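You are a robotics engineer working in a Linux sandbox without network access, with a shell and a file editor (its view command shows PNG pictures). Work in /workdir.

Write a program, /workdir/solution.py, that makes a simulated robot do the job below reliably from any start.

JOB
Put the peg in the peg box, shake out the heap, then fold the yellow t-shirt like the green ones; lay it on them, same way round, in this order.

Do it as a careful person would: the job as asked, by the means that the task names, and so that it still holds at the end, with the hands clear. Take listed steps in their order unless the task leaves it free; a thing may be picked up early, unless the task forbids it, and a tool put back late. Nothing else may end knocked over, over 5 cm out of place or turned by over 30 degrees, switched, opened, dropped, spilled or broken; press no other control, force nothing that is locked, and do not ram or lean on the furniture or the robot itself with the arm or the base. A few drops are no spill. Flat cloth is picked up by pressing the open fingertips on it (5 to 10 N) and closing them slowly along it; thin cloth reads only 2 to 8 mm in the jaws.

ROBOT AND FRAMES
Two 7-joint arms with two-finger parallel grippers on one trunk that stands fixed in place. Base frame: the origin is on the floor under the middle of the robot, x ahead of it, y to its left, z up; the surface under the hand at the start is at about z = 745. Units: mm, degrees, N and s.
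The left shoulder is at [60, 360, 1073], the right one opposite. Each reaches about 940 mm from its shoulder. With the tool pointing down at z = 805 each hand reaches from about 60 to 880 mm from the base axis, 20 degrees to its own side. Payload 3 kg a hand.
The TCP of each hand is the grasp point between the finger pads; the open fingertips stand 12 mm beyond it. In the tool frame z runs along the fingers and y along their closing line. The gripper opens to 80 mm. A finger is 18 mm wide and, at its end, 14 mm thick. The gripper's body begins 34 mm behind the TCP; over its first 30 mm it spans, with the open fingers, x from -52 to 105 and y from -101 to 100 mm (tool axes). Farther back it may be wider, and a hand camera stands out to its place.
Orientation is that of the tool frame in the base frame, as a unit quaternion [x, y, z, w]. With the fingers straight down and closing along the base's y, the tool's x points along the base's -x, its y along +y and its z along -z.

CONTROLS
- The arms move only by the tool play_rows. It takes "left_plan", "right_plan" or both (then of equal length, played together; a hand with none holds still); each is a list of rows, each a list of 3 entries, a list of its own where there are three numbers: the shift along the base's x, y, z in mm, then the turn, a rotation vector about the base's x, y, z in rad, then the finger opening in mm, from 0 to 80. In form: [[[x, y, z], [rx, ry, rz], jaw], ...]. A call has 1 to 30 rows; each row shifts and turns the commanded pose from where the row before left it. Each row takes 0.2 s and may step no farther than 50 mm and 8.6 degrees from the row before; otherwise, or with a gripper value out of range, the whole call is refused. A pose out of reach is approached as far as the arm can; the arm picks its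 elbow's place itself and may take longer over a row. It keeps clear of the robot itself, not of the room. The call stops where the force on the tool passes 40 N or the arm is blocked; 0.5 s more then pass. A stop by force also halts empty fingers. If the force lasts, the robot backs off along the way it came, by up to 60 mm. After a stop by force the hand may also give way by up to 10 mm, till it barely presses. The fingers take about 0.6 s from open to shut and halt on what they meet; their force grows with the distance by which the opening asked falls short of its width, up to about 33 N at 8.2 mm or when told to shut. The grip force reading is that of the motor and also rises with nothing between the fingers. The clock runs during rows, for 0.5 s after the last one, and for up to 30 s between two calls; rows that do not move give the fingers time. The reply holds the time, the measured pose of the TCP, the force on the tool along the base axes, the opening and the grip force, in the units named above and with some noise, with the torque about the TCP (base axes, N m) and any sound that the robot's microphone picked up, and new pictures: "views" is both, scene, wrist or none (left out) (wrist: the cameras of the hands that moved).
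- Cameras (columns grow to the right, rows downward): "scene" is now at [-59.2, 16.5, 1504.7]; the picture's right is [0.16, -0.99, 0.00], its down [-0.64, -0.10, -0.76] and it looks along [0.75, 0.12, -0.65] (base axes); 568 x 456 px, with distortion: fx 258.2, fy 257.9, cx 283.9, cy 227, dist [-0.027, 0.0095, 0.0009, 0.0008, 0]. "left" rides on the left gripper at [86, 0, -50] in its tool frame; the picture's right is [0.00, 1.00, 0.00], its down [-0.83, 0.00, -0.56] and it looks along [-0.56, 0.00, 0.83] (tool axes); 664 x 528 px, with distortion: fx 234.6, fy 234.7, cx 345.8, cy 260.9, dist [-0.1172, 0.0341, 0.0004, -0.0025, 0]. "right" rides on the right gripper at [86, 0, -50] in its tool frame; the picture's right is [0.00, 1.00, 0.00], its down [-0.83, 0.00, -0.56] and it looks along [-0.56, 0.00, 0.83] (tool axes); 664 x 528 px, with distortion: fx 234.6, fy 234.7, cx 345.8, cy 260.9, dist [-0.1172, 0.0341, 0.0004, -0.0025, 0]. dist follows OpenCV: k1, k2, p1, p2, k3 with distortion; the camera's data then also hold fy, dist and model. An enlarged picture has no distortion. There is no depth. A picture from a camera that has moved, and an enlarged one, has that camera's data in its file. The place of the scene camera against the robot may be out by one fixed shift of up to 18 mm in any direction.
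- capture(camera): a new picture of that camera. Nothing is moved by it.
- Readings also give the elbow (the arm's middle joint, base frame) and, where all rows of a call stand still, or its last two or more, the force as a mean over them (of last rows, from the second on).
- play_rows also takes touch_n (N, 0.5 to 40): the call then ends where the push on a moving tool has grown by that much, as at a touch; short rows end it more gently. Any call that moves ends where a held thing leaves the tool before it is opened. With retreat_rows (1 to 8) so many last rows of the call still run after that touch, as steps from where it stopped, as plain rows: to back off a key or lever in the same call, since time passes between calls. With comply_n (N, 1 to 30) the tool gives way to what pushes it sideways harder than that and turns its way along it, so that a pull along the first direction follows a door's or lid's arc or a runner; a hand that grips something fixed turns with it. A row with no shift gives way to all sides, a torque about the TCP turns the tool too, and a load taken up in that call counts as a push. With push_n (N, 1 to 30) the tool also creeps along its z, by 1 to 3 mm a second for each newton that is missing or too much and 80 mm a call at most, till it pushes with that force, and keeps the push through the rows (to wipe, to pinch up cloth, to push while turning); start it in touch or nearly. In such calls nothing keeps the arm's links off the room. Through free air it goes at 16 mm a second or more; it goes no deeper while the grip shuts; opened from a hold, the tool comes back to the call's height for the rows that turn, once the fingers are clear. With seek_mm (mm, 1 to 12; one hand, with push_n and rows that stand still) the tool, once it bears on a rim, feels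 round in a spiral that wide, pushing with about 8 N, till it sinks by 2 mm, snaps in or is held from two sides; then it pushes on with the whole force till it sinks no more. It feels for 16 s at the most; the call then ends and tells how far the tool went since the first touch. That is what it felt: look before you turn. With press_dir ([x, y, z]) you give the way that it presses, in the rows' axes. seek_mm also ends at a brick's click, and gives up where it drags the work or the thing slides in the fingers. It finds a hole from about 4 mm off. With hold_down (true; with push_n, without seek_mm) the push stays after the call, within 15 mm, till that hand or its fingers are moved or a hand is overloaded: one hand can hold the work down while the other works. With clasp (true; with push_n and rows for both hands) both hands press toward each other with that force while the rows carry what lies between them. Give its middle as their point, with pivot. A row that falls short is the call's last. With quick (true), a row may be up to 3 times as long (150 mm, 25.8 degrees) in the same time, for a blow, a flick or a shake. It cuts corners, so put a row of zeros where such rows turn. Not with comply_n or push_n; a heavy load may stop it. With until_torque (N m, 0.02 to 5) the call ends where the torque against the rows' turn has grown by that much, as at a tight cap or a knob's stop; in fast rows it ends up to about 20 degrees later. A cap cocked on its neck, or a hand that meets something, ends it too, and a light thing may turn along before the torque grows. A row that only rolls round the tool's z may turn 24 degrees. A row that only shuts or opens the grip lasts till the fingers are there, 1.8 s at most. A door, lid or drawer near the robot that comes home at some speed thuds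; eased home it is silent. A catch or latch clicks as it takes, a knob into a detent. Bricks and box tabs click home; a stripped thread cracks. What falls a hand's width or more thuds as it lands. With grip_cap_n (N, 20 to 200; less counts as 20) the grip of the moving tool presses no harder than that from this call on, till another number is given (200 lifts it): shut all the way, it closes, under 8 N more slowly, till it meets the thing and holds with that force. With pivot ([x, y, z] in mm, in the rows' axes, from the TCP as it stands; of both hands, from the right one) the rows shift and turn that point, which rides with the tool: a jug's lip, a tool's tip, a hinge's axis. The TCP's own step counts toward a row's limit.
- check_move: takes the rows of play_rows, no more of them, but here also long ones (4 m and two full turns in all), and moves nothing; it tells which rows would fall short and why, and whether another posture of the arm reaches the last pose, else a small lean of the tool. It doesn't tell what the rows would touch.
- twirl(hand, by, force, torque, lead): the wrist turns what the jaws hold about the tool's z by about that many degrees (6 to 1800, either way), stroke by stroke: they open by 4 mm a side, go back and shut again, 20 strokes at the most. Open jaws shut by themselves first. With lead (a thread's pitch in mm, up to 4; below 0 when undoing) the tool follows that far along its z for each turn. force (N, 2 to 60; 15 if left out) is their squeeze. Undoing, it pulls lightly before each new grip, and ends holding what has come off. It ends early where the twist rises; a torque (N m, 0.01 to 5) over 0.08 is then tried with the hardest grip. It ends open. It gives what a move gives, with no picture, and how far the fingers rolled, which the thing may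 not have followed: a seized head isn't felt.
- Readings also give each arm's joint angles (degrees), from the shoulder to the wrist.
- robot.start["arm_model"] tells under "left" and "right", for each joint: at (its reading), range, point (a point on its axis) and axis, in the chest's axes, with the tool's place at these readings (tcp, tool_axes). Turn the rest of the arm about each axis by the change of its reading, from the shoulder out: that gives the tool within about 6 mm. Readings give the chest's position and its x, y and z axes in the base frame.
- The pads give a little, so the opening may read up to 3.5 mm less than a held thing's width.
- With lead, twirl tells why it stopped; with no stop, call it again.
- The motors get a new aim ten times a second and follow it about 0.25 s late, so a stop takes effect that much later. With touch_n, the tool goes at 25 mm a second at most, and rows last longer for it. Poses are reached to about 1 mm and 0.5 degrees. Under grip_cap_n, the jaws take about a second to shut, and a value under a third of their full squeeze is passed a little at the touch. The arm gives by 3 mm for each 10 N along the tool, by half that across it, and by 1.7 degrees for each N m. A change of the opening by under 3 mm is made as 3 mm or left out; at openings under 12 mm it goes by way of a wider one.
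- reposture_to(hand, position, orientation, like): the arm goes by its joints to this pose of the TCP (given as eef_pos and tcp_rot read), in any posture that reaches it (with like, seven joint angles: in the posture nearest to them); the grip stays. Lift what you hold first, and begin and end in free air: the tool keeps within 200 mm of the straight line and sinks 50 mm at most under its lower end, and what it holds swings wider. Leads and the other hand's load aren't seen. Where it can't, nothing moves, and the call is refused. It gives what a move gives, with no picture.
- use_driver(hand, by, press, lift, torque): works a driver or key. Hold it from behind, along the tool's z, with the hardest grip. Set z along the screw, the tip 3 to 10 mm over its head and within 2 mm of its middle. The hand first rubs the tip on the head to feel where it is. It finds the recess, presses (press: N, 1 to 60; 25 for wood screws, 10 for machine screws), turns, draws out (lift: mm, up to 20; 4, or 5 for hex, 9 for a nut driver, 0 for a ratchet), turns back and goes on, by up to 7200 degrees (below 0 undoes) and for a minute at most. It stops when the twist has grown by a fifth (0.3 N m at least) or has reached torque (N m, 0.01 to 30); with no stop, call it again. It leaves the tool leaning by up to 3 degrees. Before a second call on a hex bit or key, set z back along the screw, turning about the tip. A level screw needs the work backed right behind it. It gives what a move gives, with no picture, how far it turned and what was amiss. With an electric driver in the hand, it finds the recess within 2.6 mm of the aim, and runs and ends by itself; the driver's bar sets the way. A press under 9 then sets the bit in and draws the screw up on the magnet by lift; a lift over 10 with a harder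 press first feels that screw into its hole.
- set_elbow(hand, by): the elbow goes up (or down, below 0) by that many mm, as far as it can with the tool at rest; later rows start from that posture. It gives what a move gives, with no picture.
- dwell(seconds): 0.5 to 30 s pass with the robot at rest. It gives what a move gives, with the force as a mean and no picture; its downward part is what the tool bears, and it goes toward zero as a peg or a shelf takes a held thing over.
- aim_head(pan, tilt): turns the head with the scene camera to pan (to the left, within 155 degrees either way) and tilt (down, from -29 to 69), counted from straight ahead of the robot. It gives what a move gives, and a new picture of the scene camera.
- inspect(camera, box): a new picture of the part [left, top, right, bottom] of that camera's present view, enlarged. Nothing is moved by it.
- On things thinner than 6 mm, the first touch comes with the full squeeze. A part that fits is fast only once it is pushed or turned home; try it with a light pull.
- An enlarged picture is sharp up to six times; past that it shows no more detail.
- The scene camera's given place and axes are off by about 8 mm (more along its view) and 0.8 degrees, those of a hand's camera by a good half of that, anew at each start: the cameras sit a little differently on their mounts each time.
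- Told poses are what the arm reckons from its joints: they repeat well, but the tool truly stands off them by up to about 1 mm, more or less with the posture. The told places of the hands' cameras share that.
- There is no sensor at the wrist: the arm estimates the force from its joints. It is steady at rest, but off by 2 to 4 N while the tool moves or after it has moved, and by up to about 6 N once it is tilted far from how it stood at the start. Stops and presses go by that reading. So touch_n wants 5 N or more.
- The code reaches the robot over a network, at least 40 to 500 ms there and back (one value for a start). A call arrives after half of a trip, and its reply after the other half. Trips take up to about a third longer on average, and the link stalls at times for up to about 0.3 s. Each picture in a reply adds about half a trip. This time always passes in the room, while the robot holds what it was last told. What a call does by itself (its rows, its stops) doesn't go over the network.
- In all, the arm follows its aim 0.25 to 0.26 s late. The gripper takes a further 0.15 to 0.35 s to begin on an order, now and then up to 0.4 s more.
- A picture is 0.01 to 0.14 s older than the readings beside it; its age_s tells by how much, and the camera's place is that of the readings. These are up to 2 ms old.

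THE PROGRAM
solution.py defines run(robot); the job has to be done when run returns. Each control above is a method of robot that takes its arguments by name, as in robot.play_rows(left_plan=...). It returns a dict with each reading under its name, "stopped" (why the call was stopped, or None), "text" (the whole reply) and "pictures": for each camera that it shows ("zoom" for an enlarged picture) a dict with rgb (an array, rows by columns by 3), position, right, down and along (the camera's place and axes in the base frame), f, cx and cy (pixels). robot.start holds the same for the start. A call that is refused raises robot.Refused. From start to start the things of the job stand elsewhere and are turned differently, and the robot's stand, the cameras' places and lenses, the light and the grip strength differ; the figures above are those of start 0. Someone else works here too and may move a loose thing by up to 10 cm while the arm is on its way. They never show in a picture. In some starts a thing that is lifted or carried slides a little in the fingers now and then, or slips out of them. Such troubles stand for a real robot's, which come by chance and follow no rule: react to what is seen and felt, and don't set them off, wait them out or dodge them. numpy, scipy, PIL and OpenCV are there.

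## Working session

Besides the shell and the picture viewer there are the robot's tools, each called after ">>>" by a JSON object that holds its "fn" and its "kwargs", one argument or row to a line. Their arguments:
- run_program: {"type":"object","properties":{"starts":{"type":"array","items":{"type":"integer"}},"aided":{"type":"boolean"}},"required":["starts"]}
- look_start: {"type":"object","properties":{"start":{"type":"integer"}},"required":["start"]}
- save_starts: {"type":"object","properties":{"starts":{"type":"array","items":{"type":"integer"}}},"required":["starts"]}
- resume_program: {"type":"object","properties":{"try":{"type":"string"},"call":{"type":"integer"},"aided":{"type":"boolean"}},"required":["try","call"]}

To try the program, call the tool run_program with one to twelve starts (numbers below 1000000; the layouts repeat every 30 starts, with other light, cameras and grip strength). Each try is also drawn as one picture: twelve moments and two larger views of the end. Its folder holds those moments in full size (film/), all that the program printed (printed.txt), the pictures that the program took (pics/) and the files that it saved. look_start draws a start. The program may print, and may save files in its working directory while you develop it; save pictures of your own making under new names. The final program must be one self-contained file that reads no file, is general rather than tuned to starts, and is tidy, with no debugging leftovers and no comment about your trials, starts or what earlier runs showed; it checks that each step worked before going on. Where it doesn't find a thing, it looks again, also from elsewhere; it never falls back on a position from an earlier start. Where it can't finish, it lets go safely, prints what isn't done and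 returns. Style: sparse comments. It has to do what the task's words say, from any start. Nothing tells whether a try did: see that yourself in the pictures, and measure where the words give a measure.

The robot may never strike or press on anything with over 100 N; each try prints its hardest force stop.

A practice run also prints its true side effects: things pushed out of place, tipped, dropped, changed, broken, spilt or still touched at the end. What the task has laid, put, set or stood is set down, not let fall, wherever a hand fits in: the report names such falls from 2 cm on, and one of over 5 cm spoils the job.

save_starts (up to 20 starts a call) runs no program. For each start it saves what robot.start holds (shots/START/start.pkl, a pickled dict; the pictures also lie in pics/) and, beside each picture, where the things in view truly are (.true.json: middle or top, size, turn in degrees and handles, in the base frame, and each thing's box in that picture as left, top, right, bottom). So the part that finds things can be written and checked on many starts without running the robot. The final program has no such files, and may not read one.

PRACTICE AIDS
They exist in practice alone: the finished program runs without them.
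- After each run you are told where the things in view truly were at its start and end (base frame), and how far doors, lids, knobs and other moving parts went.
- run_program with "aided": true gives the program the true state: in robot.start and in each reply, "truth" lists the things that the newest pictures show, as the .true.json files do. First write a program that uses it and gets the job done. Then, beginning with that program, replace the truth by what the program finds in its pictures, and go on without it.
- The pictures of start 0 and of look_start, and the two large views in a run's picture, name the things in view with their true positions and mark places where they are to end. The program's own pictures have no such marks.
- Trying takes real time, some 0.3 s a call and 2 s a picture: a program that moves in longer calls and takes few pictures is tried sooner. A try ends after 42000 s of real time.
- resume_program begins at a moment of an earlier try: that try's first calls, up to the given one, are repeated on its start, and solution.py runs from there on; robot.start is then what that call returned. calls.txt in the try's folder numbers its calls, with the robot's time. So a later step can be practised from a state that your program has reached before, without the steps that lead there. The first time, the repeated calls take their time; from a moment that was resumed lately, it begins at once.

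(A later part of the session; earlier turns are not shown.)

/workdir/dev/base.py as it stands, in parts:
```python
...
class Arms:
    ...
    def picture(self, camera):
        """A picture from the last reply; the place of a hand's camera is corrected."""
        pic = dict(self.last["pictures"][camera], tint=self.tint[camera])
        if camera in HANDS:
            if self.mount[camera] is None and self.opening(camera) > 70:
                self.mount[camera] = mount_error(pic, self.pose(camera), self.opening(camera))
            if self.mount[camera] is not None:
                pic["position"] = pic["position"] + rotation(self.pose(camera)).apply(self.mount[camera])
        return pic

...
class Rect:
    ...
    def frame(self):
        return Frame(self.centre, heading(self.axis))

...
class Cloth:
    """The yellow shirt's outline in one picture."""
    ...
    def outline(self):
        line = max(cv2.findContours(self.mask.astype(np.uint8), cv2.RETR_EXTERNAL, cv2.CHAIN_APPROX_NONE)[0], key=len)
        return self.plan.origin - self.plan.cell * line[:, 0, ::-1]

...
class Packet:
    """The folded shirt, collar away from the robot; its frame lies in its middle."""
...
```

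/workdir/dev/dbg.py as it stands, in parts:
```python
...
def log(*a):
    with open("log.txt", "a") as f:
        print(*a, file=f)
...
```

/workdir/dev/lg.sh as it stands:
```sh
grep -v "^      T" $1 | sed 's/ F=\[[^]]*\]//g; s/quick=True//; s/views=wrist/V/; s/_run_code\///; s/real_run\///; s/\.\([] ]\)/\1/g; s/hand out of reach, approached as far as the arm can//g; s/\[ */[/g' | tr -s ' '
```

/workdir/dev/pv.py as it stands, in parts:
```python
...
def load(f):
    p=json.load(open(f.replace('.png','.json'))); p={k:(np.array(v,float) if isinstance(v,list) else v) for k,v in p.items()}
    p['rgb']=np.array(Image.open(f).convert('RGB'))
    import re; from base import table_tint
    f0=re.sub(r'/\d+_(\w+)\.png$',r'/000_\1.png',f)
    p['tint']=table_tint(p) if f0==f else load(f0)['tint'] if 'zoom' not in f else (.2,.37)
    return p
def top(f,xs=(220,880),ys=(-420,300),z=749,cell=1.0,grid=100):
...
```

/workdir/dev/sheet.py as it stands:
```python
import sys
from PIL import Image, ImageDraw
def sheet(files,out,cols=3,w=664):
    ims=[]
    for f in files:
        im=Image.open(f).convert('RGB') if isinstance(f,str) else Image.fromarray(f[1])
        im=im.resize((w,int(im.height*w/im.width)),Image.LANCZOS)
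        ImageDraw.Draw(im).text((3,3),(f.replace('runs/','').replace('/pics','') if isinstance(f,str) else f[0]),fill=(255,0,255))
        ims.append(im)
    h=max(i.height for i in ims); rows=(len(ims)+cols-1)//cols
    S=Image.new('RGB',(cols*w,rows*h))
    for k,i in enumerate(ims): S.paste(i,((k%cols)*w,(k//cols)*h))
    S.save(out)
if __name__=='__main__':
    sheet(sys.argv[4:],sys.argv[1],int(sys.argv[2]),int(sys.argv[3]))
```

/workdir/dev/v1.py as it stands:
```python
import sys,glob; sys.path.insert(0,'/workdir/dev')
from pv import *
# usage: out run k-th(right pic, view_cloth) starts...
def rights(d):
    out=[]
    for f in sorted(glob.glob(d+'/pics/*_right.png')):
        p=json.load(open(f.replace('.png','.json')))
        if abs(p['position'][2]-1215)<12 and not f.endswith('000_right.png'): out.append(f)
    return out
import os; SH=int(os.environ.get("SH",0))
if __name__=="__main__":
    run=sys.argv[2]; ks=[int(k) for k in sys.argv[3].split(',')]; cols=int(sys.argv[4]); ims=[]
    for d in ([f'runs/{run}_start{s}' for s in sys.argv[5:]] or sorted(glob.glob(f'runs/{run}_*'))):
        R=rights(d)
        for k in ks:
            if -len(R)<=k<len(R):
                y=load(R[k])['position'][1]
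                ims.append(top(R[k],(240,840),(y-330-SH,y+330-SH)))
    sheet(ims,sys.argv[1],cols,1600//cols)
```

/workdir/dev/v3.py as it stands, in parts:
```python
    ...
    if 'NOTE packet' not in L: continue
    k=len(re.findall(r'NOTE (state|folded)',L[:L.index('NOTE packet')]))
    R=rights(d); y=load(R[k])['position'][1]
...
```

```bash
cd /workdir; for r in 018 022; do for d in runs/${r}_*; do echo "== $d $(grep -h 'NOTE tune' $d/log.txt)"; grep -A1 "fold_length" $d/log.txt | grep -v "^--" | sed 's/ F=\[[^]]*\]//g; s/ q=\[[^]]*\]//g; s/quick=True//; s/views=wrist/V/; s/do_job\/fold\///; s/{.*}//' | tr -s ' ' | awk '/^ T/{print "     " $0; next} {print}' | grep -v "NOTE\|PP" | sed 's/T \[\[[^]]*\], \[[^]]*\], /T /' | head -6; done; done
```

```text
== runs/018_start150 
#53 +4883 t=179.5 [fold_length/pinch] rows=10 | l [337. 19.] 777.0 o=39.6 | r [ 339. -121.] 777.1 o=39.6
      T [422, -39, 789], [449, -71, 752], [326, -50, 747]] 
#54 +5624 t=188.5 [fold_length/pinch] rows=8 | l [339. 20.] 761.6 o=3.6 | r [ 340. -122.] 761.8 o=2.4
      T [409, -45, 789], [437, -72, 752], [325, -46, 747]] 
#55 +5781 t=191.8 [fold_length] V rows=9 | l [534. 22.] 921.7 o=3.6 | r [ 536. -124.] 921.6 o=2.4
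      T [584, -116, 782], [530, -62, 812], [521, -45, 910]] 
== runs/018_start154 
#53 +4694 t=194.2 [fold_length/pinch] rows=10 | l [344. 22.] 777.2 o=40.1 | r [ 340. -119.] 777.8 o=40.1
      T [420, -39, 778], [432, -72, 756], [326, -56, 747]] 
#54 +5425 t=203.0 [fold_length/pinch] rows=8 | l [345. 23.] 761.8 o=2.4 | r [ 342. -119.] 761.5 o=3.4
      T [407, -40, 777], [419, -71, 755], [331, -56, 748]] 
#55 +5697 t=206.3 [fold_length] V rows=9 | l [531. 19.] 921.8 o=2.4 | r [ 526. -127.] 922.5 o=3.4
      T [549, -136, 783], [528, -70, 835], [515, -63, 909]] 
== runs/018_start155 
#53 +3862 t=173.5 [fold_length/pinch] rows=10 | l [334. -59.] 776.9 o=39.8 | r [ 326. -200.] 776.2 o=40.2
      T [415, -130, 786], [441, -132, 757], [319, -127, 747]] 
#54 +4346 t=181.8 [fold_length/pinch] rows=8 | l [335. -60.] 761.8 o=3.9 | r [ 326. -201.] 761.7 o=4.3
      T [404, -133, 787], [431, -132, 757], [314, -127, 748]] 
#55 +4598 t=185.4 [fold_length] V rows=9 | l [473. -66.] 921.3 o=3.5 | r [ 464. -209.] 922.0 o=4.3
      T [506, -211, 789], [489, -136, 796], [461, -136, 908]] 
== runs/018_start157 
#53 +3821 t=170.1 [fold_length/pinch] rows=10 | l [340. 8.] 777.9 o=40.0 | r [ 337. -134.] 778.9 o=40.0
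      T [413, -66, 777], [417, -109, 765], [327, -68, 747]] 
#54 +4009 t=174.5 [fold_length/pinch] rows=8 | l [341. 8.] 761.8 o=3.1 | r [ 336. -133.] 761.8 o=2.2
      T [398, -69, 776], [403, -112, 763], [321, -61, 751]] 
#55 +4227 t=177.9 [fold_length] V rows=9 | l [523. 4.] 921.1 o=3.1 | r [ 518. -141.] 920.9 o=1.9
      T [557, -143, 779], [522, -119, 837], [504, -65, 915]] 
== runs/018_start159 
#54 +4643 t=201.8 [fold_length/pinch] rows=10 | l [345. -88.] 777.5 o=39.9 | r [ 340. -229.] 777.3 o=39.9
      T [438, -139, 788], [434, -199, 753], [331, -157, 747]] 
#55 +5703 t=215.9 [fold_length/pinch] rows=8 | l [347. -88.] 761.9 o=2.4 | r [ 339. -230.] 761.0 o=3.1
      T [432, -131, 786], [423, -198, 753], [322, -159, 747]] 
#56 +5871 t=219.8 [fold_length] V rows=11 | l [460. -91.] 921.0 o=2.1 | r [ 454. -236.] 921.7 o=3.1
      T [506, -216, 781], [448, -199, 822], [439, -165, 905]] 
== runs/018_start165 
#52 +4898 t=188.2 [fold_length/pinch] rows=10 | l [344. 16.] 777.0 o=39.6 | r [ 342. -126.] 776.8 o=40.0
      T [425, -47, 784], [426, -86, 762], [330, -52, 747]] 
#53 +5668 t=197.2 [fold_length/pinch] rows=8 | l [345. 16.] 762.2 o=2.5 | r [ 343. -126.] 761.2 o=3.5
      T [414, -51, 783], [415, -89, 763], [328, -52, 748]] 
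#54 +5808 t=200.5 [fold_length] V rows=9 | l [529. 14.] 920.4 o=2.5 | r [ 528. -130.] 922.4 o=3.2
      T [567, -125, 793], [531, -88, 840], [519, -54, 909]] 
== runs/018_start170 
#55 +5968 t=219.9 [fold_length/pinch] rows=10 | l [340. -89.] 777.6 o=39.5 | r [ 335. -229.] 775.6 o=39.9
      T [421, -165, 783], [425, -213, 764], [325, -153, 747]] 
#56 +6254 t=225.4 [fold_length/pinch] rows=8 | l [341. -89.] 761.2 o=3.5 | r [ 337. -229.] 760.9 o=3.5
      T [408, -169, 783], [412, -216, 761], [326, -153, 747]] 
#57 +6463 t=229.0 [fold_length] V rows=11 | l [454. -92.] 921.2 o=3.1 | r [ 447. -238.] 919.5 o=3.5
      T [514, -229, 805], [450, -224, 833], [441, -156, 908]] 
== runs/018_start174 
#54 +4179 t=178.5 [fold_length/pinch] rows=10 | l [342. -50.] 778.4 o=39.5 | r [ 335. -190.] 776.8 o=39.9
      T [431, -124, 786], [421, -167, 758], [324, -125, 747]] 
#55 +4694 t=186.7 [fold_length/pinch] rows=8 | l [343. -48.] 761.2 o=3.4 | r [ 335. -190.] 762.4 o=6.8
      T [422, -125, 786], [412, -166, 758], [327, -123, 747]] 
#56 +5002 t=190.3 [fold_length] V rows=9 | l [482. -54.] 920.7 o=3.4 | r [ 474. -200.] 920.7 o=3.0
      T [517, -199, 792], [481, -174, 834], [468, -133, 907]] 
== runs/018_start176 
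#51 +3982 t=166.6 [fold_length/pinch] rows=10 | l [376. 4.] 777.6 o=39.5 | r [ 373. -137.] 777.4 o=40.0
      T [450, -59, 783], [462, -105, 759], [359, -64, 747]] 
#52 +4609 t=174.8 [fold_length/pinch] rows=8 | l [378. 4.] 761.8 o=4.5 | r [ 375. -137.] 762.2 o=4.2
      T [443, -59, 784], [452, -104, 759], [364, -61, 749]] 
#53 +4797 t=177.2 [fold_length] V rows=9 | l [523. 4.] 921.6 o=4.5 | r [ 521. -143.] 920.9 o=4.0
      T [586, -122, 796], [520, -105, 833], [511, -64, 909]] 
== runs/018_start177 
== runs/018_start178 
== runs/018_start179 
== runs/022_start181 NOTE tune {'shut': (0.5, 1), 'sweep': 0}
#62 +5475 t=206.9 [fold_length/pinch] rows=10 | l [336. 28.] 778.1 o=40.0 | r [ 334. -113.] 776.7 o=39.8
      T [432, -56, 775], [383, -35, 762], [326, -53, 747]] 
#63 +5682 t=214.8 [fold_length/pinch] rows=6 | l [338. 28.] 761.1 o=1.1 | r [ 336. -113.] 761.9 o=4.2
      T [422, -55, 774], [371, -35, 762], [320, -60, 747]] 
#64 +5771 t=218.1 [fold_length] V rows=9 | l [535. 26.] 921.1 o=0.6 | r [ 532. -120.] 921.6 o=4.0
      T [571, -93, 787], [502, -56, 858], [523, -97, 874]] 
== runs/022_start182 NOTE tune {'shut': (0.25, 0.5, 0.75, 1), 'sweep': 1}
#53 +5274 t=199.3 [fold_length/pinch] rows=10 | l [361. 59.] 776.9 o=39.9 | r [335. -80.] 777.1 o=39.9
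      T [419, -66, 780], [444, -42, 759], [337, -1, 748]] 
#54 +5516 t=208.7 [fold_length/pinch] rows=8 | l [362. 59.] 761.2 o=4.2 | r [337. -80.] 762.2 o=2.7
      T [408, -69, 776], [434, -43, 760], [333, 4, 747]] 
#55 +5605 t=212.0 [fold_length] V rows=9 | l [532. 29.] 920.9 o=4.2 | r [ 504. -114.] 921.6 o=2.7
      T [546, -144, 783], [525, -66, 808], [505, -28, 908]] 
== runs/022_start183 NOTE tune {'shut': (0.5, 1), 'sweep': 0}
#53 +4483 t=169.1 [fold_length/pinch] rows=10 | l [348. -47.] 777.0 o=40.0 | r [ 345. -188.] 776.3 o=40.0
      T [425, -140, 785], [432, -157, 758], [328, -111, 747]] 
#54 +4828 t=177.1 [fold_length/pinch] rows=6 | l [348. -47.] 762.1 o=4.3 | r [ 348. -188.] 762.0 o=5.5
      T [410, -141, 785], [420, -158, 758], [332, -111, 750]] 
#55 +5003 t=180.8 [fold_length] V rows=9 | l [492. -46.] 919.9 o=4.2 | r [ 491. -192.] 920.1 o=4.5
      T [526, -217, 803], [492, -158, 835], [478, -114, 905]] 
== runs/022_start187 NOTE tune {'shut': (0.25, 0.5, 0.75, 1), 'sweep': 1}
#53 +5080 t=185.2 [fold_length/pinch] rows=10 | l [345. 10.] 777.7 o=39.6 | r [ 340. -131.] 777.5 o=39.6
      T [423, -12, 765], [414, -117, 756], [330, -61, 747]] 
#54 +5237 t=189.3 [fold_length/pinch] rows=8 | l [346. 10.] 761.9 o=3.6 | r [ 341. -131.] 762.2 o=3.6
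      T [403, -8, 765], [392, -113, 757], [334, -60, 750]] 
#55 +5345 t=192.5 [fold_length] V rows=9 | l [522. 4.] 921.1 o=3.3 | r [ 517. -141.] 921.0 o=3.6
      T [565, -149, 802], [517, -122, 850], [512, -68, 906]] 
== runs/022_start190 NOTE tune {'shut': (0.25, 0.5, 0.75, 1), 'sweep': 1}
#53 +5004 t=202.5 [fold_length/pinch] rows=10 | l [348. 31.] 776.7 o=40.0 | r [ 339. -112.] 777.5 o=40.0
      T [420, -87, 762], [422, -93, 756], [330, -28, 747]] 
#54 +5198 t=208.2 [fold_length/pinch] rows=8 | l [348. 30.] 762.2 o=3.2 | r [ 339. -111.] 761.7 o=2.7
      T [406, -89, 762], [409, -94, 756], [337, -26, 755]] 
#55 +5309 t=211.8 [fold_length] V rows=9 | l [529. 20.] 920.9 o=3.2 | r [ 520. -125.] 922.7 o=2.6
      T [537, -106, 839], [522, -99, 842], [519, -37, 916]] 
== runs/022_start194 NOTE tune {'shut': (0.5, 1), 'sweep': 0}
#54 +4565 t=159.4 [fold_length/pinch] rows=10 | l [338. 19.] 777.0 o=39.9 | r [ 336. -124.] 777.2 o=39.9
      T [413, -75, 781], [441, -70, 756], [330, -49, 747]] 
#55 +4936 t=166.8 [fold_length/pinch] rows=6 | l [338. 18.] 761.7 o=2.4 | r [ 337. -123.] 761.2 o=2.1
      T [391, -79, 776], [431, -72, 756], [324, -42, 752]] 
#56 +4998 t=168.0 [fold_length] V rows=9 | l [339. 21.] 815.9 o=2.4 | r [ 336. -125.] 816.2 o=0.3 TEXT ['stopped in row 2 (right hand): the held thing left the tool; the commanded pose is now the measured one']
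      T [390, -72, 778], [422, -63, 755], [326, -37, 789]] 
== runs/022_start200 NOTE tune {'shut': (0.5, 1), 'sweep': 1}
#55 +5076 t=175.5 [fold_length/pinch] rows=10 | l [331. -87.] 778.0 o=40.0 | r [ 328. -229.] 775.2 o=40.0
      T [408, -118, 764], [444, -162, 755], [320, -148, 747]] 
#56 +5340 t=183.5 [fold_length/pinch] rows=6 | l [331. -88.] 762.4 o=3.1 | r [ 329. -228.] 761.2 o=1.3
      T [391, -121, 764], [429, -163, 757], [310, -140, 748]] 
#57 +5438 t=187.1 [fold_length] V rows=9 | l [459. -88.] 919.2 o=3.1 | r [ 454. -233.] 919.9 o=0.8
      T [470, -155, 796], [424, -170, 786], [437, -87, 871]] 
== runs/022_start205 NOTE tune {'shut': (0.25, 0.5, 0.75, 1), 'sweep': 0}
#53 +5245 t=187.1 [fold_length/pinch] rows=10 | l [346. -67.] 776.8 o=40.5 | r [ 343. -208.] 777.1 o=39.9
      T [428, -171, 773], [419, -173, 763], [329, -143, 747]] 
#54 +5649 t=200.6 [fold_length/pinch] rows=8 | l [347. -67.] 761.8 o=2.7 | r [ 342. -208.] 761.3 o=3.6
      T [414, -174, 772], [407, -175, 762], [333, -142, 749]] 
#55 +5755 t=204.5 [fold_length] V rows=9 | l [474. -68.] 921.3 o=2.7 | r [ 471. -214.] 921.4 o=3.6
      T [488, -229, 795], [472, -184, 841], [463, -148, 910]] 
== runs/022_start206 NOTE tune {'shut': (0.25, 0.5, 0.75, 1), 'sweep': 1}
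#52 +5495 t=195.3 [fold_length/pinch] rows=10 | l [374. -2.] 777.5 o=39.5 | r [ 374. -144.] 777.6 o=39.9
      T [460, -30, 764], [459, -114, 762], [363, -61, 747]] 
#53 +5885 t=209.2 [fold_length/pinch] rows=8 | l [376. -2.] 761.5 o=4.5 | r [ 375. -143.] 761.4 o=2.1
      T [445, -31, 763], [443, -115, 762], [363, -53, 749]] 
#54 +5964 t=212.7 [fold_length] V rows=9 | l [520. -2.] 921.1 o=4.5 | r [ 520. -147.] 922.0 o=2.1
      T [556, -155, 788], [566, 5, 804], [505, -52, 912]] 
== runs/022_start207 NOTE tune {'shut': (0.5, 1), 'sweep': 1}
#52 +4691 t=178.8 [fold_length/pinch] rows=10 | l [379. -49.] 777.6 o=39.8 | r [ 374. -191.] 776.7 o=40.0
      T [459, -74, 768], [468, -148, 759], [365, -117, 747]] 
#53 +5057 t=186.8 [fold_length/pinch] rows=6 | l [378. -49.] 761.5 o=3.4 | r [ 375. -190.] 762.1 o=3.4
      T [444, -72, 766], [455, -147, 760], [363, -115, 749]] 
#54 +5212 t=191.1 [fold_length] V rows=11 | l [494. -50.] 920.8 o=3.4 | r [ 487. -195.] 920.8 o=3.4
      T [526, -218, 797], [526, -51, 781], [482, -119, 912]] 
== runs/022_start208 NOTE tune {'shut': (0.25, 0.5, 0.75, 1), 'sweep': 0}
#54 +5447 t=204.2 [fold_length/pinch] rows=10 | l [351. -44.] 776.8 o=39.9 | r [ 342. -186.] 777.4 o=39.9
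      T [429, -150, 775], [463, -128, 752], [342, -123, 747]] 
#55 +5851 t=221.7 [fold_length/pinch] rows=8 | l [350. -44.] 761.5 o=1.0 | r [ 343. -185.] 761.5 o=2.3
      T [417, -151, 775], [450, -129, 752], [330, -123, 747]] 
#56 +5930 t=225.6 [fold_length] V rows=9 | l [485. -50.] 921.7 o=0.7 | r [ 477. -194.] 920.9 o=2.0
      T [476, -117, 766], [431, -173, 782], [427, -212, 840]] 
== runs/022_start209 NOTE tune {'shut': (0.5, 1), 'sweep': 1}
#56 +5270 t=194.7 [fold_length/pinch] rows=10 | l [354. -15.] 776.3 o=39.6 | r [ 340. -157.] 777.5 o=40.0
      T [427, -112, 786], [445, -98, 756], [331, -89, 747]] 
#57 +5491 t=202.1 [fold_length/pinch] rows=6 | l [355. -17.] 762.2 o=2.1 | r [ 341. -156.] 761.8 o=3.9
      T [413, -113, 787], [433, -97, 756], [336, -89, 749]] 
#58 +5602 t=205.8 [fold_length] V rows=9 | l [494. -29.] 920.6 o=2.1 | r [ 479. -173.] 921.4 o=3.7
      T [515, -191, 799], [519, -59, 809], [476, -105, 909]] 
```

```bash
cd /workdir; cat dev/p2_vision.py | sed -n '/^class Cloth/,$p'; grep -n "^HALF\|^LENGTH\|def top_edge" -A3 dev/p2_vision.py | head -20; cat dev/pv.py
```

```text
class Cloth:
    """The yellow shirt's outline in one picture."""

    def __init__(self, pic, about, z=TABLE + 4):
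        self.plan = plan = Plan(pic, z, about=about, half=(400, 480))
        yellow = plan.yellow()
        parts = blobs(yellow, 400)
        self.mask = parts[0] if parts else np.zeros_like(yellow)
        if parts:
            # The print belongs to the shirt, also where it runs over an edge.
            reach = int(40 / plan.cell)
            near = ndi.distance_transform_edt(~self.mask) < reach
            inner = ndi.distance_transform_edt(near) > reach
            self.mask = blobs(ndi.binary_closing(yellow | self.mask | inner & ~plan.wood() & (plan.gold < 0.02)))[0]
        self.pts = plan.points(self.mask)
        self.area = len(self.pts) * plan.cell ** 2
        inside, outside = ndi.distance_transform_edt(self.mask), ndi.distance_transform_edt(~self.mask)
        self.printed = (ndi.binary_erosion(self.mask, iterations=8) & plan.white()).sum() * plan.cell ** 2 > 600
        self.field = ndi.gaussian_filter(np.where(self.mask, inside - 0.5, 0.5 - outside), 0.7) * plan.cell

    def depth(self, pts):
        """How far inside the outline the points lie; negative outside."""
        return self.plan.sample(self.field, np.atleast_2d(pts))

    def away(self, xy):
        return np.linalg.norm(self.pts - xy, axis=1)

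    def outline(self):
        line = max(cv2.findContours(self.mask.astype(np.uint8), cv2.RETR_EXTERNAL, cv2.CHAIN_APPROX_NONE)[0], key=len)
        return self.plan.origin - self.plan.cell * line[:, 0, ::-1]

    def edge(self, start, direction):
        """How far from start the cloth ends along a direction."""
        steps = np.arange(0, 330.0)
        inside = steps[self.depth(start + np.outer(steps, direction)) > 0]
        return inside.max() if len(inside) else 0.0

    def tip(self, score):
        """The point that scores highest, and the direction into the cloth from there."""
        p = self.pts[np.argsort(score)[-5:]].mean(0)
        return p, unit(self.pts[np.linalg.norm(self.pts - p, axis=1) < 50].mean(0) - p)


class Frame:
    """Shirt coordinates on the table: u across, v from the hem toward the collar."""

    def __init__(self, origin, angle):
        self.origin, self.angle = np.asarray(origin, float), angle
        self.v, self.u = toward(angle), toward(angle - 90)

    def at(self, u, v):
        return self.origin + np.multiply.outer(u, self.u) + np.multiply.outer(v, self.v)

    def local(self, pts):
        return (pts - self.origin) @ self.u, (pts - self.origin) @ self.v


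def top_edge(u):
    """The shirt's upper edge, below the line through the tips of its collar."""
    return np.interp(np.abs(u), [0, 25, 42, 53, 70, 140, 250], [-12, -9, -3, 0, -9, -40, -97])


def find_end(cloth, u, v):
    """The frame in which an end of the shirt, given by points on its edge, fits the outline best, and the misfit in mm."""
    def misfit(x):
        frame = Frame(x[:2], x[2])
        body = np.minimum(cloth.depth(frame.at(np.linspace(-70, 70, 6), np.full(6, -53))) - 15, 0)
        return np.r_[cloth.depth(frame.at(u, v)), 0.3 * body]

    line = cloth.outline()
    seeds = []
    for k in range(0, len(line), 4):
        chord = line[(k + 28) % len(line)] - line[(k - 28) % len(line)]
        for angle in (heading(chord) + 90, heading(chord) - 90):
            seeds.append(np.r_[line[k] - v[len(v) // 2] * toward(angle), angle])
    seeds.sort(key=lambda x: np.mean(misfit(x) ** 2))
    best = min((least_squares(misfit, x, x_scale=[1, 1, 0.5], max_nfev=20) for x in seeds[:10]), key=lambda fit: fit.cost)
    return Frame(best.x[:2], best.x[2]), math.sqrt(2 * best.cost / len(u))


def find_collar(cloth):
    u = np.r_[np.linspace(-150, -80, 6), np.linspace(-70, 70, 21), np.linspace(80, 150, 6)]
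    return find_end(cloth, u, top_edge(u))


def find_hem(cloth):
    side = np.linspace(-150, -25, 6)
    return find_end(cloth, np.r_[[-HALF] * 6, np.linspace(-135, 135, 15), [HALF] * 6], np.r_[side, np.zeros(15), side])


def fit_shirt(cloth, guess, folded=()):
    """Fit the flat shirt to the outline, leaving out sides that are folded in. Gives its frame and the misfit."""
    u = np.linspace(-75 if -1 in folded else -130, 75 if 1 in folded else 130, 14)
    parts = [(u, top_edge(u)), (u, np.full(14, -LENGTH))]
    parts += [(np.full(10, s * HALF), np.linspace(15 - LENGTH, -200, 10)) for s in (1, -1) if s not in folded]
    u, v = np.concatenate(parts, axis=1)
    along = np.linspace(20 - LENGTH, -60, 10)

    def misfit(x):
        frame = Frame(x[:2], x[2])
        creases = [cloth.depth(frame.at(np.full(10, s * x[3]), along)) for s in folded if len(folded) == 2]
        return np.concatenate([cloth.depth(frame.at(u, v)), *creases])

    fit = least_squares(misfit, np.r_[guess.origin, guess.angle, 0.6 * HALF], loss="soft_l1", f_scale=4,
                        x_scale=[1, 1, 0.3, 1], max_nfev=40)
    return Frame(fit.x[:2], fit.x[2]), math.sqrt(np.mean(fit.fun ** 2))


class Packet:
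    """The folded shirt, collar away from the robot; its frame lies in its middle."""

    def __init__(self, cloth):
        rect = Rect(cloth.pts, cloth.plan.cell)
        guess = Frame(rect.centre, nearest(heading(rect.axis), 0, 90))
        across, along = np.linspace(-70, 70, 8), np.linspace(15, 160, 8)

        def misfit(x):
            u, v = np.r_[across, [-x[3]] * 8, [x[3]] * 8], np.r_[np.zeros(8), along, along]
            return cloth.depth(Frame(x[:2], x[2]).at(u, v))

        x = least_squares(misfit, np.r_[guess.at(0, -110), guess.angle, 92], loss="soft_l1", f_scale=3, max_nfev=40).x
        crease = Frame(x[:2], x[2])
        u, v = crease.local(cloth.pts)
        self.cloth, self.width, self.length = cloth, 2 * x[3], v.max()
        self.frame = Frame(crease.at(0, self.length / 2), crease.angle)
        self.stray = max(np.abs(u).max() - x[3], -v.min())


def viewpoint(hand, xy, height, yaw):
    """The pose that puts the hand's camera that high over xy, with its clear field centred there."""
    pose = np.array([0, 0, 0, yaw, *(-17 * toward(yaw))], float)
    pose[:3] = np.array([xy[0], xy[1], TABLE + height]) - rotation(pose).apply([86, 0, -50])
    back = unit(SHOULDER[hand][:2] - pose[:2])
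    while stretch_of(hand, pose) > 690:
        pose[:2] += back * height * 0.0175
        pose[4:] -= back
    return pose


def mount_error(pic, pose, opening):
    """How far a hand's camera sits from its told place (tool axes), going by the two black finger pads."""
    rot = rotation(pose)
    dark = -np.log(pic["rgb"].max(-1).astype(np.float32) + 10)
    box = np.array([[x, opening / 2 + y, z] for x in (-9, 9) for y in (0, 10) for z in (-5, 11)])
    pads, found = [], []
    for side in (1, -1):
        corners = pose[:3] + rot.apply(box * [1, side, 1])
        middle = project(pic, corners.mean(0))
        shape = np.zeros((81, 81), np.float32)
        cv2.fillConvexPoly(shape, cv2.convexHull(np.round(project(pic, corners) - middle + 40).astype(np.int32)), 1)
        edges = cv2.GaussianBlur(shape, (0, 0), 2) - cv2.GaussianBlur(shape, (0, 0), 7)
        score = cv2.matchTemplate(cv2.getRectSubPix(dark, (181, 181), tuple(middle)), edges, cv2.TM_CCORR)
        pads.append(corners.mean(0))
        found.append(middle + cv2.minMaxLoc(score)[3] - 50)
    fit = least_squares(lambda t: (project(pic, pads - rot.apply(t)) - found).ravel(), np.zeros(3))
    return fit.x if fit.cost < 12 and np.linalg.norm(fit.x) < 20 else None


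1:LENGTH, HALF = 423.0, 158.0
2-
3-
4-def project(pic, pts):
--
207:def top_edge(u):
208-    """The shirt's upper edge, below the line through the tips of its collar."""
209-    return np.interp(np.abs(u), [0, 25, 42, 53, 70, 140, 250], [-12, -9, -3, 0, -9, -40, -97])
210-
import sys,json,glob; sys.path.insert(0,'/workdir/dev')
import numpy as np, cv2
from PIL import Image
from sheet import sheet
from base import project
def load(f):
    p=json.load(open(f.replace('.png','.json'))); p={k:(np.array(v,float) if isinstance(v,list) else v) for k,v in p.items()}
    p['rgb']=np.array(Image.open(f).convert('RGB'))
    import re; from base import table_tint
    f0=re.sub(r'/\d+_(\w+)\.png$',r'/000_\1.png',f)
    p['tint']=table_tint(p) if f0==f else load(f0)['tint'] if 'zoom' not in f else (.2,.37)
    return p
def top(f,xs=(220,880),ys=(-420,300),z=749,cell=1.0,grid=100):
    p=load(f) if isinstance(f,str) else f
    x,y=np.meshgrid(np.arange(xs[1],xs[0],-cell),np.arange(ys[1],ys[0],-cell),indexing='ij')
    uv=project(p,np.stack([x,y,x*0+z],-1)).astype(np.float32)
    im=cv2.remap(p['rgb'],uv[...,0],uv[...,1],cv2.INTER_CUBIC)
    for gx in range(0,1200,grid):
        for gy in range(-900,900,grid):
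            cv2.drawMarker(im,(int((ys[1]-gy)/cell),int((xs[1]-gx)/cell)),(0,0,255),cv2.MARKER_CROSS,5)
        cv2.putText(im,str(gx),(0,int((xs[1]-gx)/cell)),0,.4,(0,0,255))
    for gy in range(-900,900,grid): cv2.putText(im,str(gy),(int((ys[1]-gy)/cell)-10,im.shape[0]-3),0,.4,(0,0,255))
    return (f.replace('runs/','').replace('/pics','') if isinstance(f,str) else '',im)
```

```bash
cd /workdir; for r in 018 022; do for d in runs/${r}_*; do echo "$d $(grep -h 'NOTE tune' $d/log.txt | sed 's/.*sweep/sweep/') P: $(grep -B3 -m1 'NOTE packet' $d/log.txt | grep '^      T' | tail -1 | sed 's/^ *T //' | cut -c1-200)"; done; done; echo; for r in 018 022; do for d in runs/${r}_*; do grep -q 'NOTE stacked' $d/log.txt && echo "$d S: $(grep -B3 -m1 'NOTE stacked' $d/log.txt | grep '^      T' | tail -1 | sed 's/^ *T //' | cut -c1-200)"; done; done
```

```text
runs/018_start150  P: [[701, 0, 754], [707, -95, 755], [605, -109, 753], [608, -61, 771], [722, -51, 749]] {'top_z': 780.0, 'lies_open': 0.29}
runs/018_start154  P: [[692, -24, 755], [680, -109, 757], [578, -145, 755], [621, -68, 765], [671, -63, 769]] {'top_z': 796.0, 'lies_open': 0.25}
runs/018_start155  P: [[648, -111, 760], [649, -203, 756], [551, -205, 754], [547, -139, 753], [658, -145, 751]] {'top_z': 784.0, 'lies_open': 0.27}
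runs/018_start157  P: [[688, -51, 760], [693, -132, 761], [589, -136, 754], [618, -120, 766], [707, -77, 749]] {'top_z': 781.0, 'lies_open': 0.27}
runs/018_start159  P: [[632, -134, 755], [633, -194, 756], [529, -221, 754], [539, -203, 771], [644, -170, 751]] {'top_z': 785.0, 'lies_open': 0.26}
runs/018_start165  P: [[701, -32, 759], [702, -93, 755], [614, -122, 754], [631, -88, 762], [715, -56, 750]] {'top_z': 784.0, 'lies_open': 0.26}
runs/018_start170  P: [[624, -134, 755], [615, -228, 754], [545, -215, 753], [546, -227, 766], [644, -164, 747]] {'top_z': 779.0, 'lies_open': 0.28}
runs/018_start174  P: [[651, -100, 754], [648, -179, 760], [564, -187, 754], [572, -176, 767], [666, -140, 750]] {'top_z': 783.0, 'lies_open': 0.27}
runs/018_start176  P: [[688, -47, 754], [688, -104, 754], [593, -140, 758], [618, -106, 764], [717, -70, 751]] {'top_z': 783.0, 'lies_open': 0.27}
runs/018_start177  P: 
runs/018_start178  P: 
runs/018_start179  P: 
runs/022_start181 sweep': 0} P: [[702, -13, 766], [709, -90, 764], [602, -92, 759], [625, -58, 781], [645, -104, 768]] {'top_z': 806.0, 'lies_open': 0.28}
runs/022_start182 sweep': 1} P: [[692, -42, 754], [682, -121, 759], [583, -164, 750], [595, -68, 762], [706, -71, 748]] {'top_z': 779.0, 'lies_open': 0.28}
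runs/022_start183 sweep': 0} P: [[657, -90, 755], [661, -169, 756], [572, -222, 762], [581, -157, 762], [637, -113, 775]] {'top_z': 798.0, 'lies_open': 0.27}
runs/022_start187 sweep': 1} P: [[683, -46, 755], [682, -111, 756], [614, -139, 754], [622, -125, 767], [701, -77, 747]] {'top_z': 781.0, 'lies_open': 0.27}
runs/022_start190 sweep': 1} P: [[694, -34, 760], [682, -80, 754], [641, -108, 758], [614, -105, 767], [705, -56, 750]] {'top_z': 784.0, 'lies_open': 0.26}
runs/022_start194 sweep': 0} P: [[729, -32, 760], [729, -94, 767], [385, -69, 776], [423, -63, 755], [313, -31, 747]] {'top_z': 791.0, 'lies_open': 0.54}
runs/022_start200 sweep': 1} P: [[650, -126, 763], [637, -207, 761], [518, -138, 750], [510, -170, 756], [582, -100, 777]] {'top_z': 822.0, 'lies_open': 0.28}
runs/022_start205 sweep': 0} P: [[635, -131, 761], [639, -189, 758], [540, -229, 765], [562, -186, 764], [650, -148, 756]] {'top_z': 783.0, 'lies_open': 0.26}
runs/022_start206 sweep': 1} P: [[686, -52, 763], [691, -116, 755], [597, -145, 758], [610, -37, 753], [706, -63, 748]] {'top_z': 780.0, 'lies_open': 0.27}
runs/022_start207 sweep': 1} P: [[665, -98, 760], [656, -141, 757], [568, -217, 756], [551, -58, 754], [664, -126, 755]] {'top_z': 796.0, 'lies_open': 0.25}
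runs/022_start208 sweep': 0} P: [[668, -100, 756], [683, -158, 759], [518, -107, 754], [517, -166, 761], [562, -211, 772]] {'top_z': 806.0, 'lies_open': 0.29}
runs/022_start209 sweep': 1} P: [[650, -106, 757], [653, -148, 757], [555, -192, 756], [580, -85, 761], [669, -124, 759]] {'top_z': 786.0, 'lies_open': 0.26}

runs/018_start150 S: [[511, 540, 796], [535, 444, 796], [439, 402, 796], [436, 456, 811], [542, 495, 788]] {'top_z': 820.0, 'lies_open': 0.29}
runs/018_start154 S: [[457, 496, 796], [445, 409, 797], [338, 371, 797], [378, 456, 803], [478, 463, 788]] {'top_z': 826.0, 'lies_open': 0.27}
runs/018_start155 S: [[511, 259, 802], [524, 169, 796], [425, 144, 795], [410, 223, 792], [526, 229, 788]] {'top_z': 821.0, 'lies_open': 0.28}
runs/018_start157 S: [[288, 222, 761], [447, 288, 791], [346, 272, 800], [348, 308, 813], [460, 344, 788]] {'top_z': 836.0, 'lies_open': 0.29}
runs/018_start159 S: [[485, 185, 797], [485, 122, 797], [381, 88, 796], [389, 116, 810], [498, 148, 789]] {'top_z': 820.0, 'lies_open': 0.26}
runs/018_start165 S: [[523, 469, 796], [516, 401, 796], [425, 374, 795], [442, 406, 803], [534, 442, 792]] {'top_z': 825.0, 'lies_open': 0.27}
runs/018_start170 S: [[445, 71, 767], [356, -6, 760], [412, 176, 789], [408, 141, 804], [500, 221, 788]] {'top_z': 822.0, 'lies_open': 0.36}
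runs/018_start174 S: [[450, 315, 796], [448, 234, 801], [360, 213, 796], [362, 237, 806], [461, 275, 788]] {'top_z': 819.0, 'lies_open': 0.27}
runs/018_start176 S: [[555, 360, 790], [457, 430, 766], [492, 302, 788], [483, 300, 797], [590, 331, 788]] {'top_z': 832.0, 'lies_open': 0.27}
runs/022_start187 S: [[444, 371, 797], [441, 301, 797], [376, 272, 798], [377, 289, 810], [463, 343, 788]] {'top_z': 821.0, 'lies_open': 0.28}
runs/022_start190 S: [[490, 393, 800], [487, 345, 797], [451, 311, 798], [424, 307, 806], [496, 378, 788]] {'top_z': 820.0, 'lies_open': 0.26}
runs/022_start200 S: [[495, 241, 803], [494, 137, 805], [218, 174, 743], [367, 145, 793], [412, 279, 820]] {'top_z': 855.0, 'lies_open': 0.3}
runs/022_start205 S: [[530, 202, 801], [532, 140, 796], [439, 95, 798], [452, 146, 806], [547, 180, 788]] {'top_z': 821.0, 'lies_open': 0.26}
runs/022_start206 S: [[572, 358, 804], [568, 288, 804], [482, 268, 798], [500, 378, 795], [574, 341, 789]] {'top_z': 822.0, 'lies_open': 0.26}
runs/022_start209 S: [[476, 335, 800], [495, 286, 796], [411, 221, 800], [397, 333, 803], [491, 321, 788]] {'top_z': 821.0, 'lies_open': 0.25}
```

```bash
cd /workdir; cat > dev/v5.py <<'E'
import sys,glob,re; sys.path.insert(0,'/workdir/dev')
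from pv import *
from v1 import rights
import base as B
ims=[]
for name in sys.argv[2:]:
    d='runs/%s_start%s'%tuple(name.split(':'))
    L=open(d+'/log.txt').read()
    k=len(re.findall(r'NOTE (state|folded)',L[:L.index('NOTE packet')]))
    R=rights(d); p=load(R[k]); y=p['position'][1]
    c=B.Cloth(p,np.array([570,y]),755); P=B.Packet(c); o=P.frame.origin
    xs=(int(o[0])-160,int(o[0])+160); ys=(int(o[1])-140,int(o[1])+140)
    n,im=top(R[k],xs,ys,z=755,cell=0.6)
    for q in c.outline(): cv2.circle(im,(int((ys[1]-q[1])/.6),int((xs[1]-q[0])/.6)),1,(255,0,0),-1)
    print(name,P.width,P.length,P.stray)
    ims.append((n,im))
sheet(ims,sys.argv[1],4,440)
E
ls dev/base.py; cat dev/mk.sh; python3 dev/v5.py out/a.png 022:183 022:207 018:154 022:205 022:209 022:206 018:150 018:176
```

```text
dev/base.py
cd /workdir; cat dev/p1_arms.py dev/p2_vision.py > dev/base.py
cat dev/p1_arms.py dev/p2_vision.py dev/p3_peg.py dev/p4_cloth.py dev/p5_fold.py "$@" > solution.py; python3 -c "import solution"
022:183 190.75876305096787 200.65383339293967 3.2908533990354982
022:207 177.1794003514554 207.91800186370995 8.484435611019904
018:154 184.65155981038004 211.4977077522513 3.91255406505933
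022:205 176.1129427475782 209.91774167582048 2.841066798523755
022:209 177.28489044057784 215.04679952683404 4.311758177049271
022:206 181.500036937175 215.72670891705303 2.03564299873689
018:150 195.93472178149372 220.17915656611711 3.3581285675422947
018:176 189.49035225717654 228.22426366503527 3.2544778613110936
```

View /workdir/out/a.png

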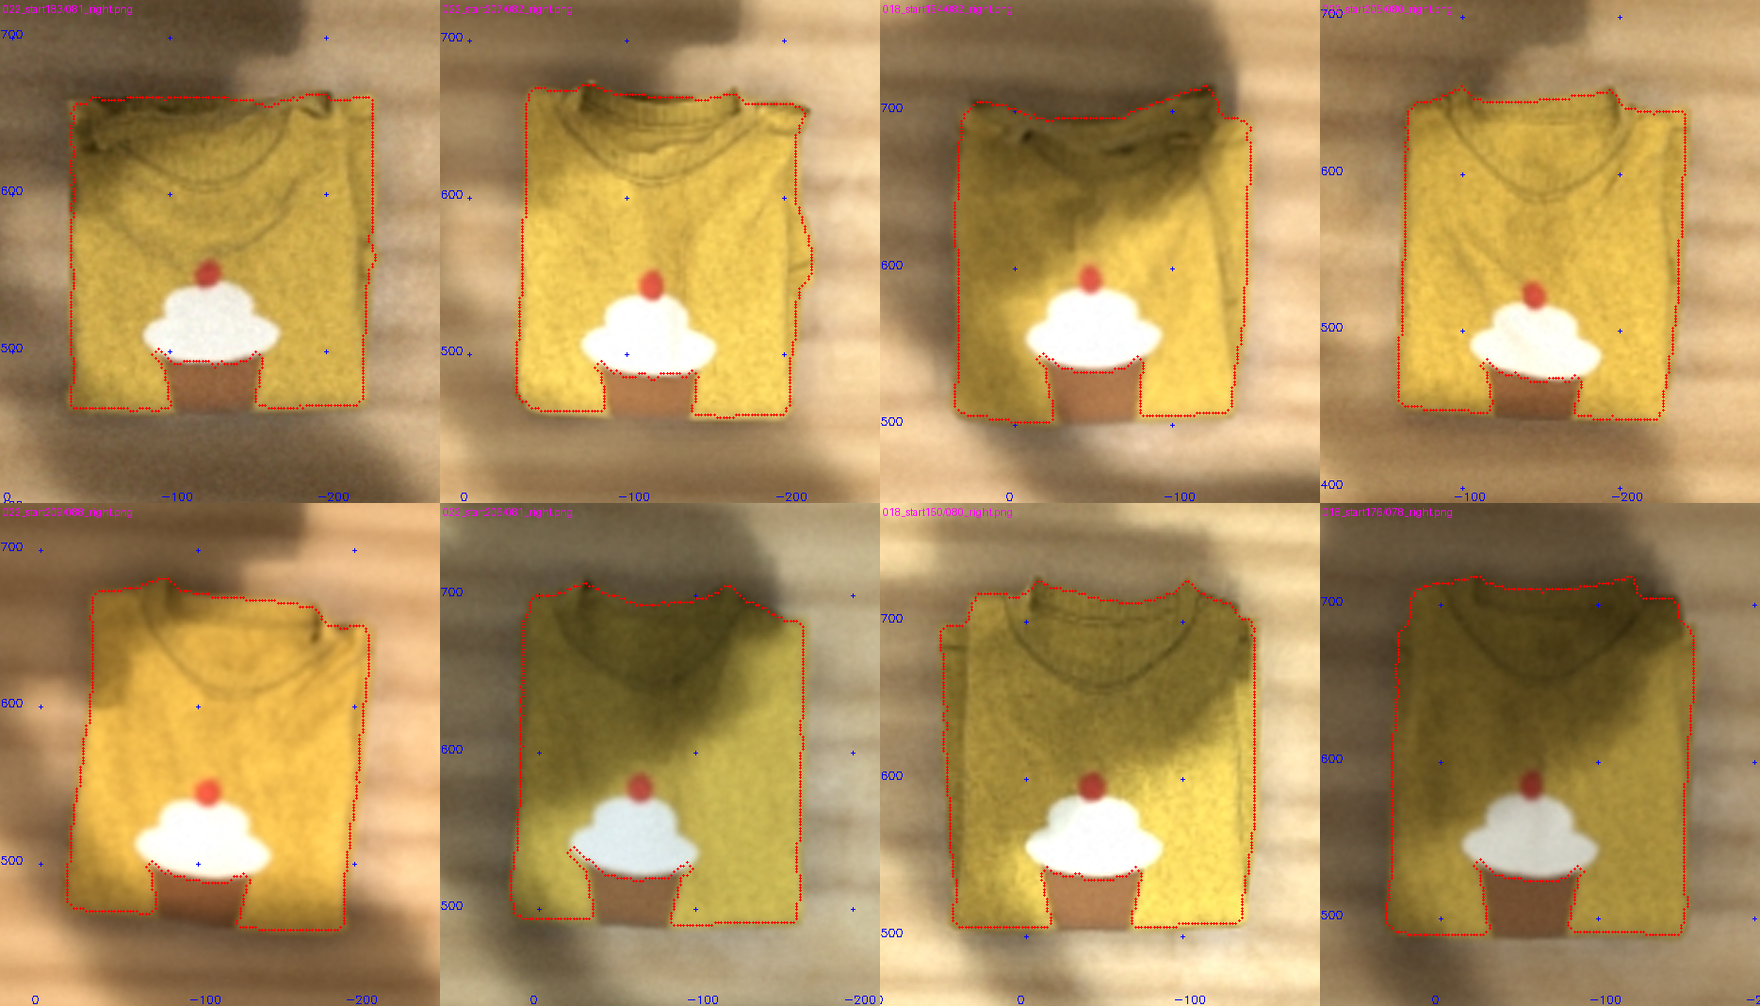

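```bash
cd /workdir; cat dev/v4.py; python3 dev/v4.py out/a.png 022 3 187 190 205 206 209 200; sh dev/lg.sh runs/022_start206/log.txt | sed -n '/NOTE packet/,$p' | cut -c1-220 | grep -v "view_\|tidy"
```

```text
import sys,glob,re; sys.path.insert(0,'/workdir/dev')
from pv import *
ims=[]
for d in ([f'runs/{sys.argv[2]}_start{s}' for s in sys.argv[4:]] or sorted(glob.glob(f'runs/{sys.argv[2]}_*'))):
    F=[f for f in sorted(glob.glob(d+'/pics/*_left.png')) if abs(json.load(open(f.replace('.png','.json')))['position'][2]-1145)<10]
    if not F: continue
    px,py=load(F[-1])['position'][:2]
    ims.append(top(F[-1],(px-150,px+150),(py-140,py+140),z=790,cell=0.6))
c=int(sys.argv[3]); sheet(ims,sys.argv[1],c,min(466,1600//c))
NOTE packet [601.5, -75.4] -1.6 184.0 218.7 2.9 True
 PP l [676 -7] -92 [-10 -3] -> (765.4, 0, [-10, -3])
 PP r [673 -147] 88 [-10 9] -> (766.2, 0, [-10, 9])
#59 +6123 t=227.7 [do_job/stack/carry/pinch] rows=9 | l [678 -8] 782.6 o=57.7 q=[10, 60, 26, 72, -18, 59, -54] | r [675 -150] 782.7 o=58.1 q=[8, 44, 9, 96, 7, 46, -78]
#60 +6212 t=232.0 [do_job/stack/carry/pinch] rows=8 | l [679 -7] 766.9 o=14.3 q=[11, 62, 26, 71, -19, 59, -54] | r [674 -149] 765.4 o=14.0 q=[8, 46, 9, 95, 6, 45, -78] TEXT ['stopped in row 5 (left hand): the held thing 
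#61 +6333 t=238.6 [stack/carry/put_down/let_go] rows=4 | l [679 -6] 844.4 o=36.4 q=[9, 54, 28, 73, -17, 64, -54] | r [675 -149] 842.9 o=36.0 q=[7, 38, 10, 97, 6, 51, -77]
NOTE packet [610.3, -75.5] -3.5 184.3 219.3 3.1 True
 PP l [682 -10] -93 [-10 -2] -> (764.4, 0, [-10, -2])
 PP r [674 -150] 87 [-9 10] -> (765.2, 0, [-9, 10])
#66 +6366 t=250.7 [do_job/stack/carry/pinch] rows=9 | l [685 -9] 780.3 o=58.1 q=[14, 61, 22, 68, -14, 61, -58] | r [676 -151] 781.5 o=58.1 q=[1, 46, 17, 96, -1, 46, -71]
#67 +6449 t=255.4 [do_job/stack/carry/pinch] rows=8 | l [685 -10] 765.7 o=15.7 q=[14, 62, 21, 68, -14, 59, -58] | r [676 -152] 764.9 o=13.3 q=[1, 48, 17, 96, -1, 44, -72] TEXT ['stopped in row 5 (left hand): the held thi
#68 +6486 t=257.4 [stack/carry/put_down/let_go] rows=4 | l [684 -10] 842.9 o=35.7 q=[13, 54, 23, 71, -13, 64, -58] | r [676 -152] 841.7 o=36.0 q=[0, 39, 18, 98, 0, 50, -71]
NOTE packet [612.1, -74.2] -4.2 184.4 213.4 3.2 True
 PP l [676 -9] -94 [-10 -2] -> (764.4, 0, [-10, -2])
 PP r [666 -148] 86 [-9 10] -> (765.2, 0, [-9, 10])
#72 +6524 t=268.3 [do_job/stack/carry/pinch] rows=9 | l [678 -8] 780.9 o=58.1 q=[9, 61, 28, 71, -21, 60, -56] | r [668 -150] 780.8 o=58.1 q=[1, 45, 16, 98, 0, 44, -71]
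#73 +6629 t=273.0 [do_job/stack/carry/pinch] rows=8 | l [678 -9] 765.4 o=12.6 q=[10, 63, 28, 70, -21, 60, -56] | r [668 -150] 764.7 o=9.1 q=[1, 46, 16, 98, 0, 42, -71]
NOTE grip
#74 +6689 t=275.5 [do_job/stack/carry] rows=8 | l [547 5] 1005.2 o=11.9 q=[-2, 15, 40, 112, -9, 53, -51] | r [536 -143] 1007.1 o=9.1 q=[0, -1, 23, 130, 9, 48, -68]
NOTE lifted
#75 +6697 t=None [do_job/stack/carry/note] inspect camera=scene box=[150, 60, 510, 400]
#76 +6833 t=281.1 [do_job/stack/carry] rows=20 | l [549 403] 813.0 o=11.9 q=[-12, 19, 6, 138, -2, 22, -97] | r [542 258] 813.2 o=8.8 q=[35, 61, 24, 67, -21, 48, -27]
#77 +6907 t=285.2 [stack/carry/put_down/let_go] rows=4 | l [578 402] 888.0 o=57.7 q=[-12, 12, 7, 133, 0, 34, -97] | r [569 256] 890.3 o=58.4 q=[34, 58, 25, 60, -18, 57, -30]
#78 +6914 t=288.5 [do_job/stack/look] V rows=11 | l [562 334] 1071.8 o=79.8 q=[-4, 2, 7, 112, 0, 81, 2] | r [520 -389] 1034.8 o=80.1 q=[-13, -12, 9, 138, 2, 54, -50]
NOTE stacked [-4.2, -6.9] -1.0 190.5 203.3 4.6 [1.8, 15.3, -12.8, 1.9]
NOTE bare 324.0
#79 +6920 t=291.4 [_run_module_as_main/_run_code] rows=4 | l [522 588] 1135.7 o=79.8 q=[-16, -8, -9, 117, -1, 70, -70]
#80 +6927 t=294.4 [_run_module_as_main/_run_code] V rows=7 | r [497 122] 834.5 o=80.1 q=[21, 36, 25, 112, -8, 23, -42]
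#81 +6929 t=None [_run_module_as_main/_run_code] inspect camera=scene box=[100, 120, 460, 420]
```

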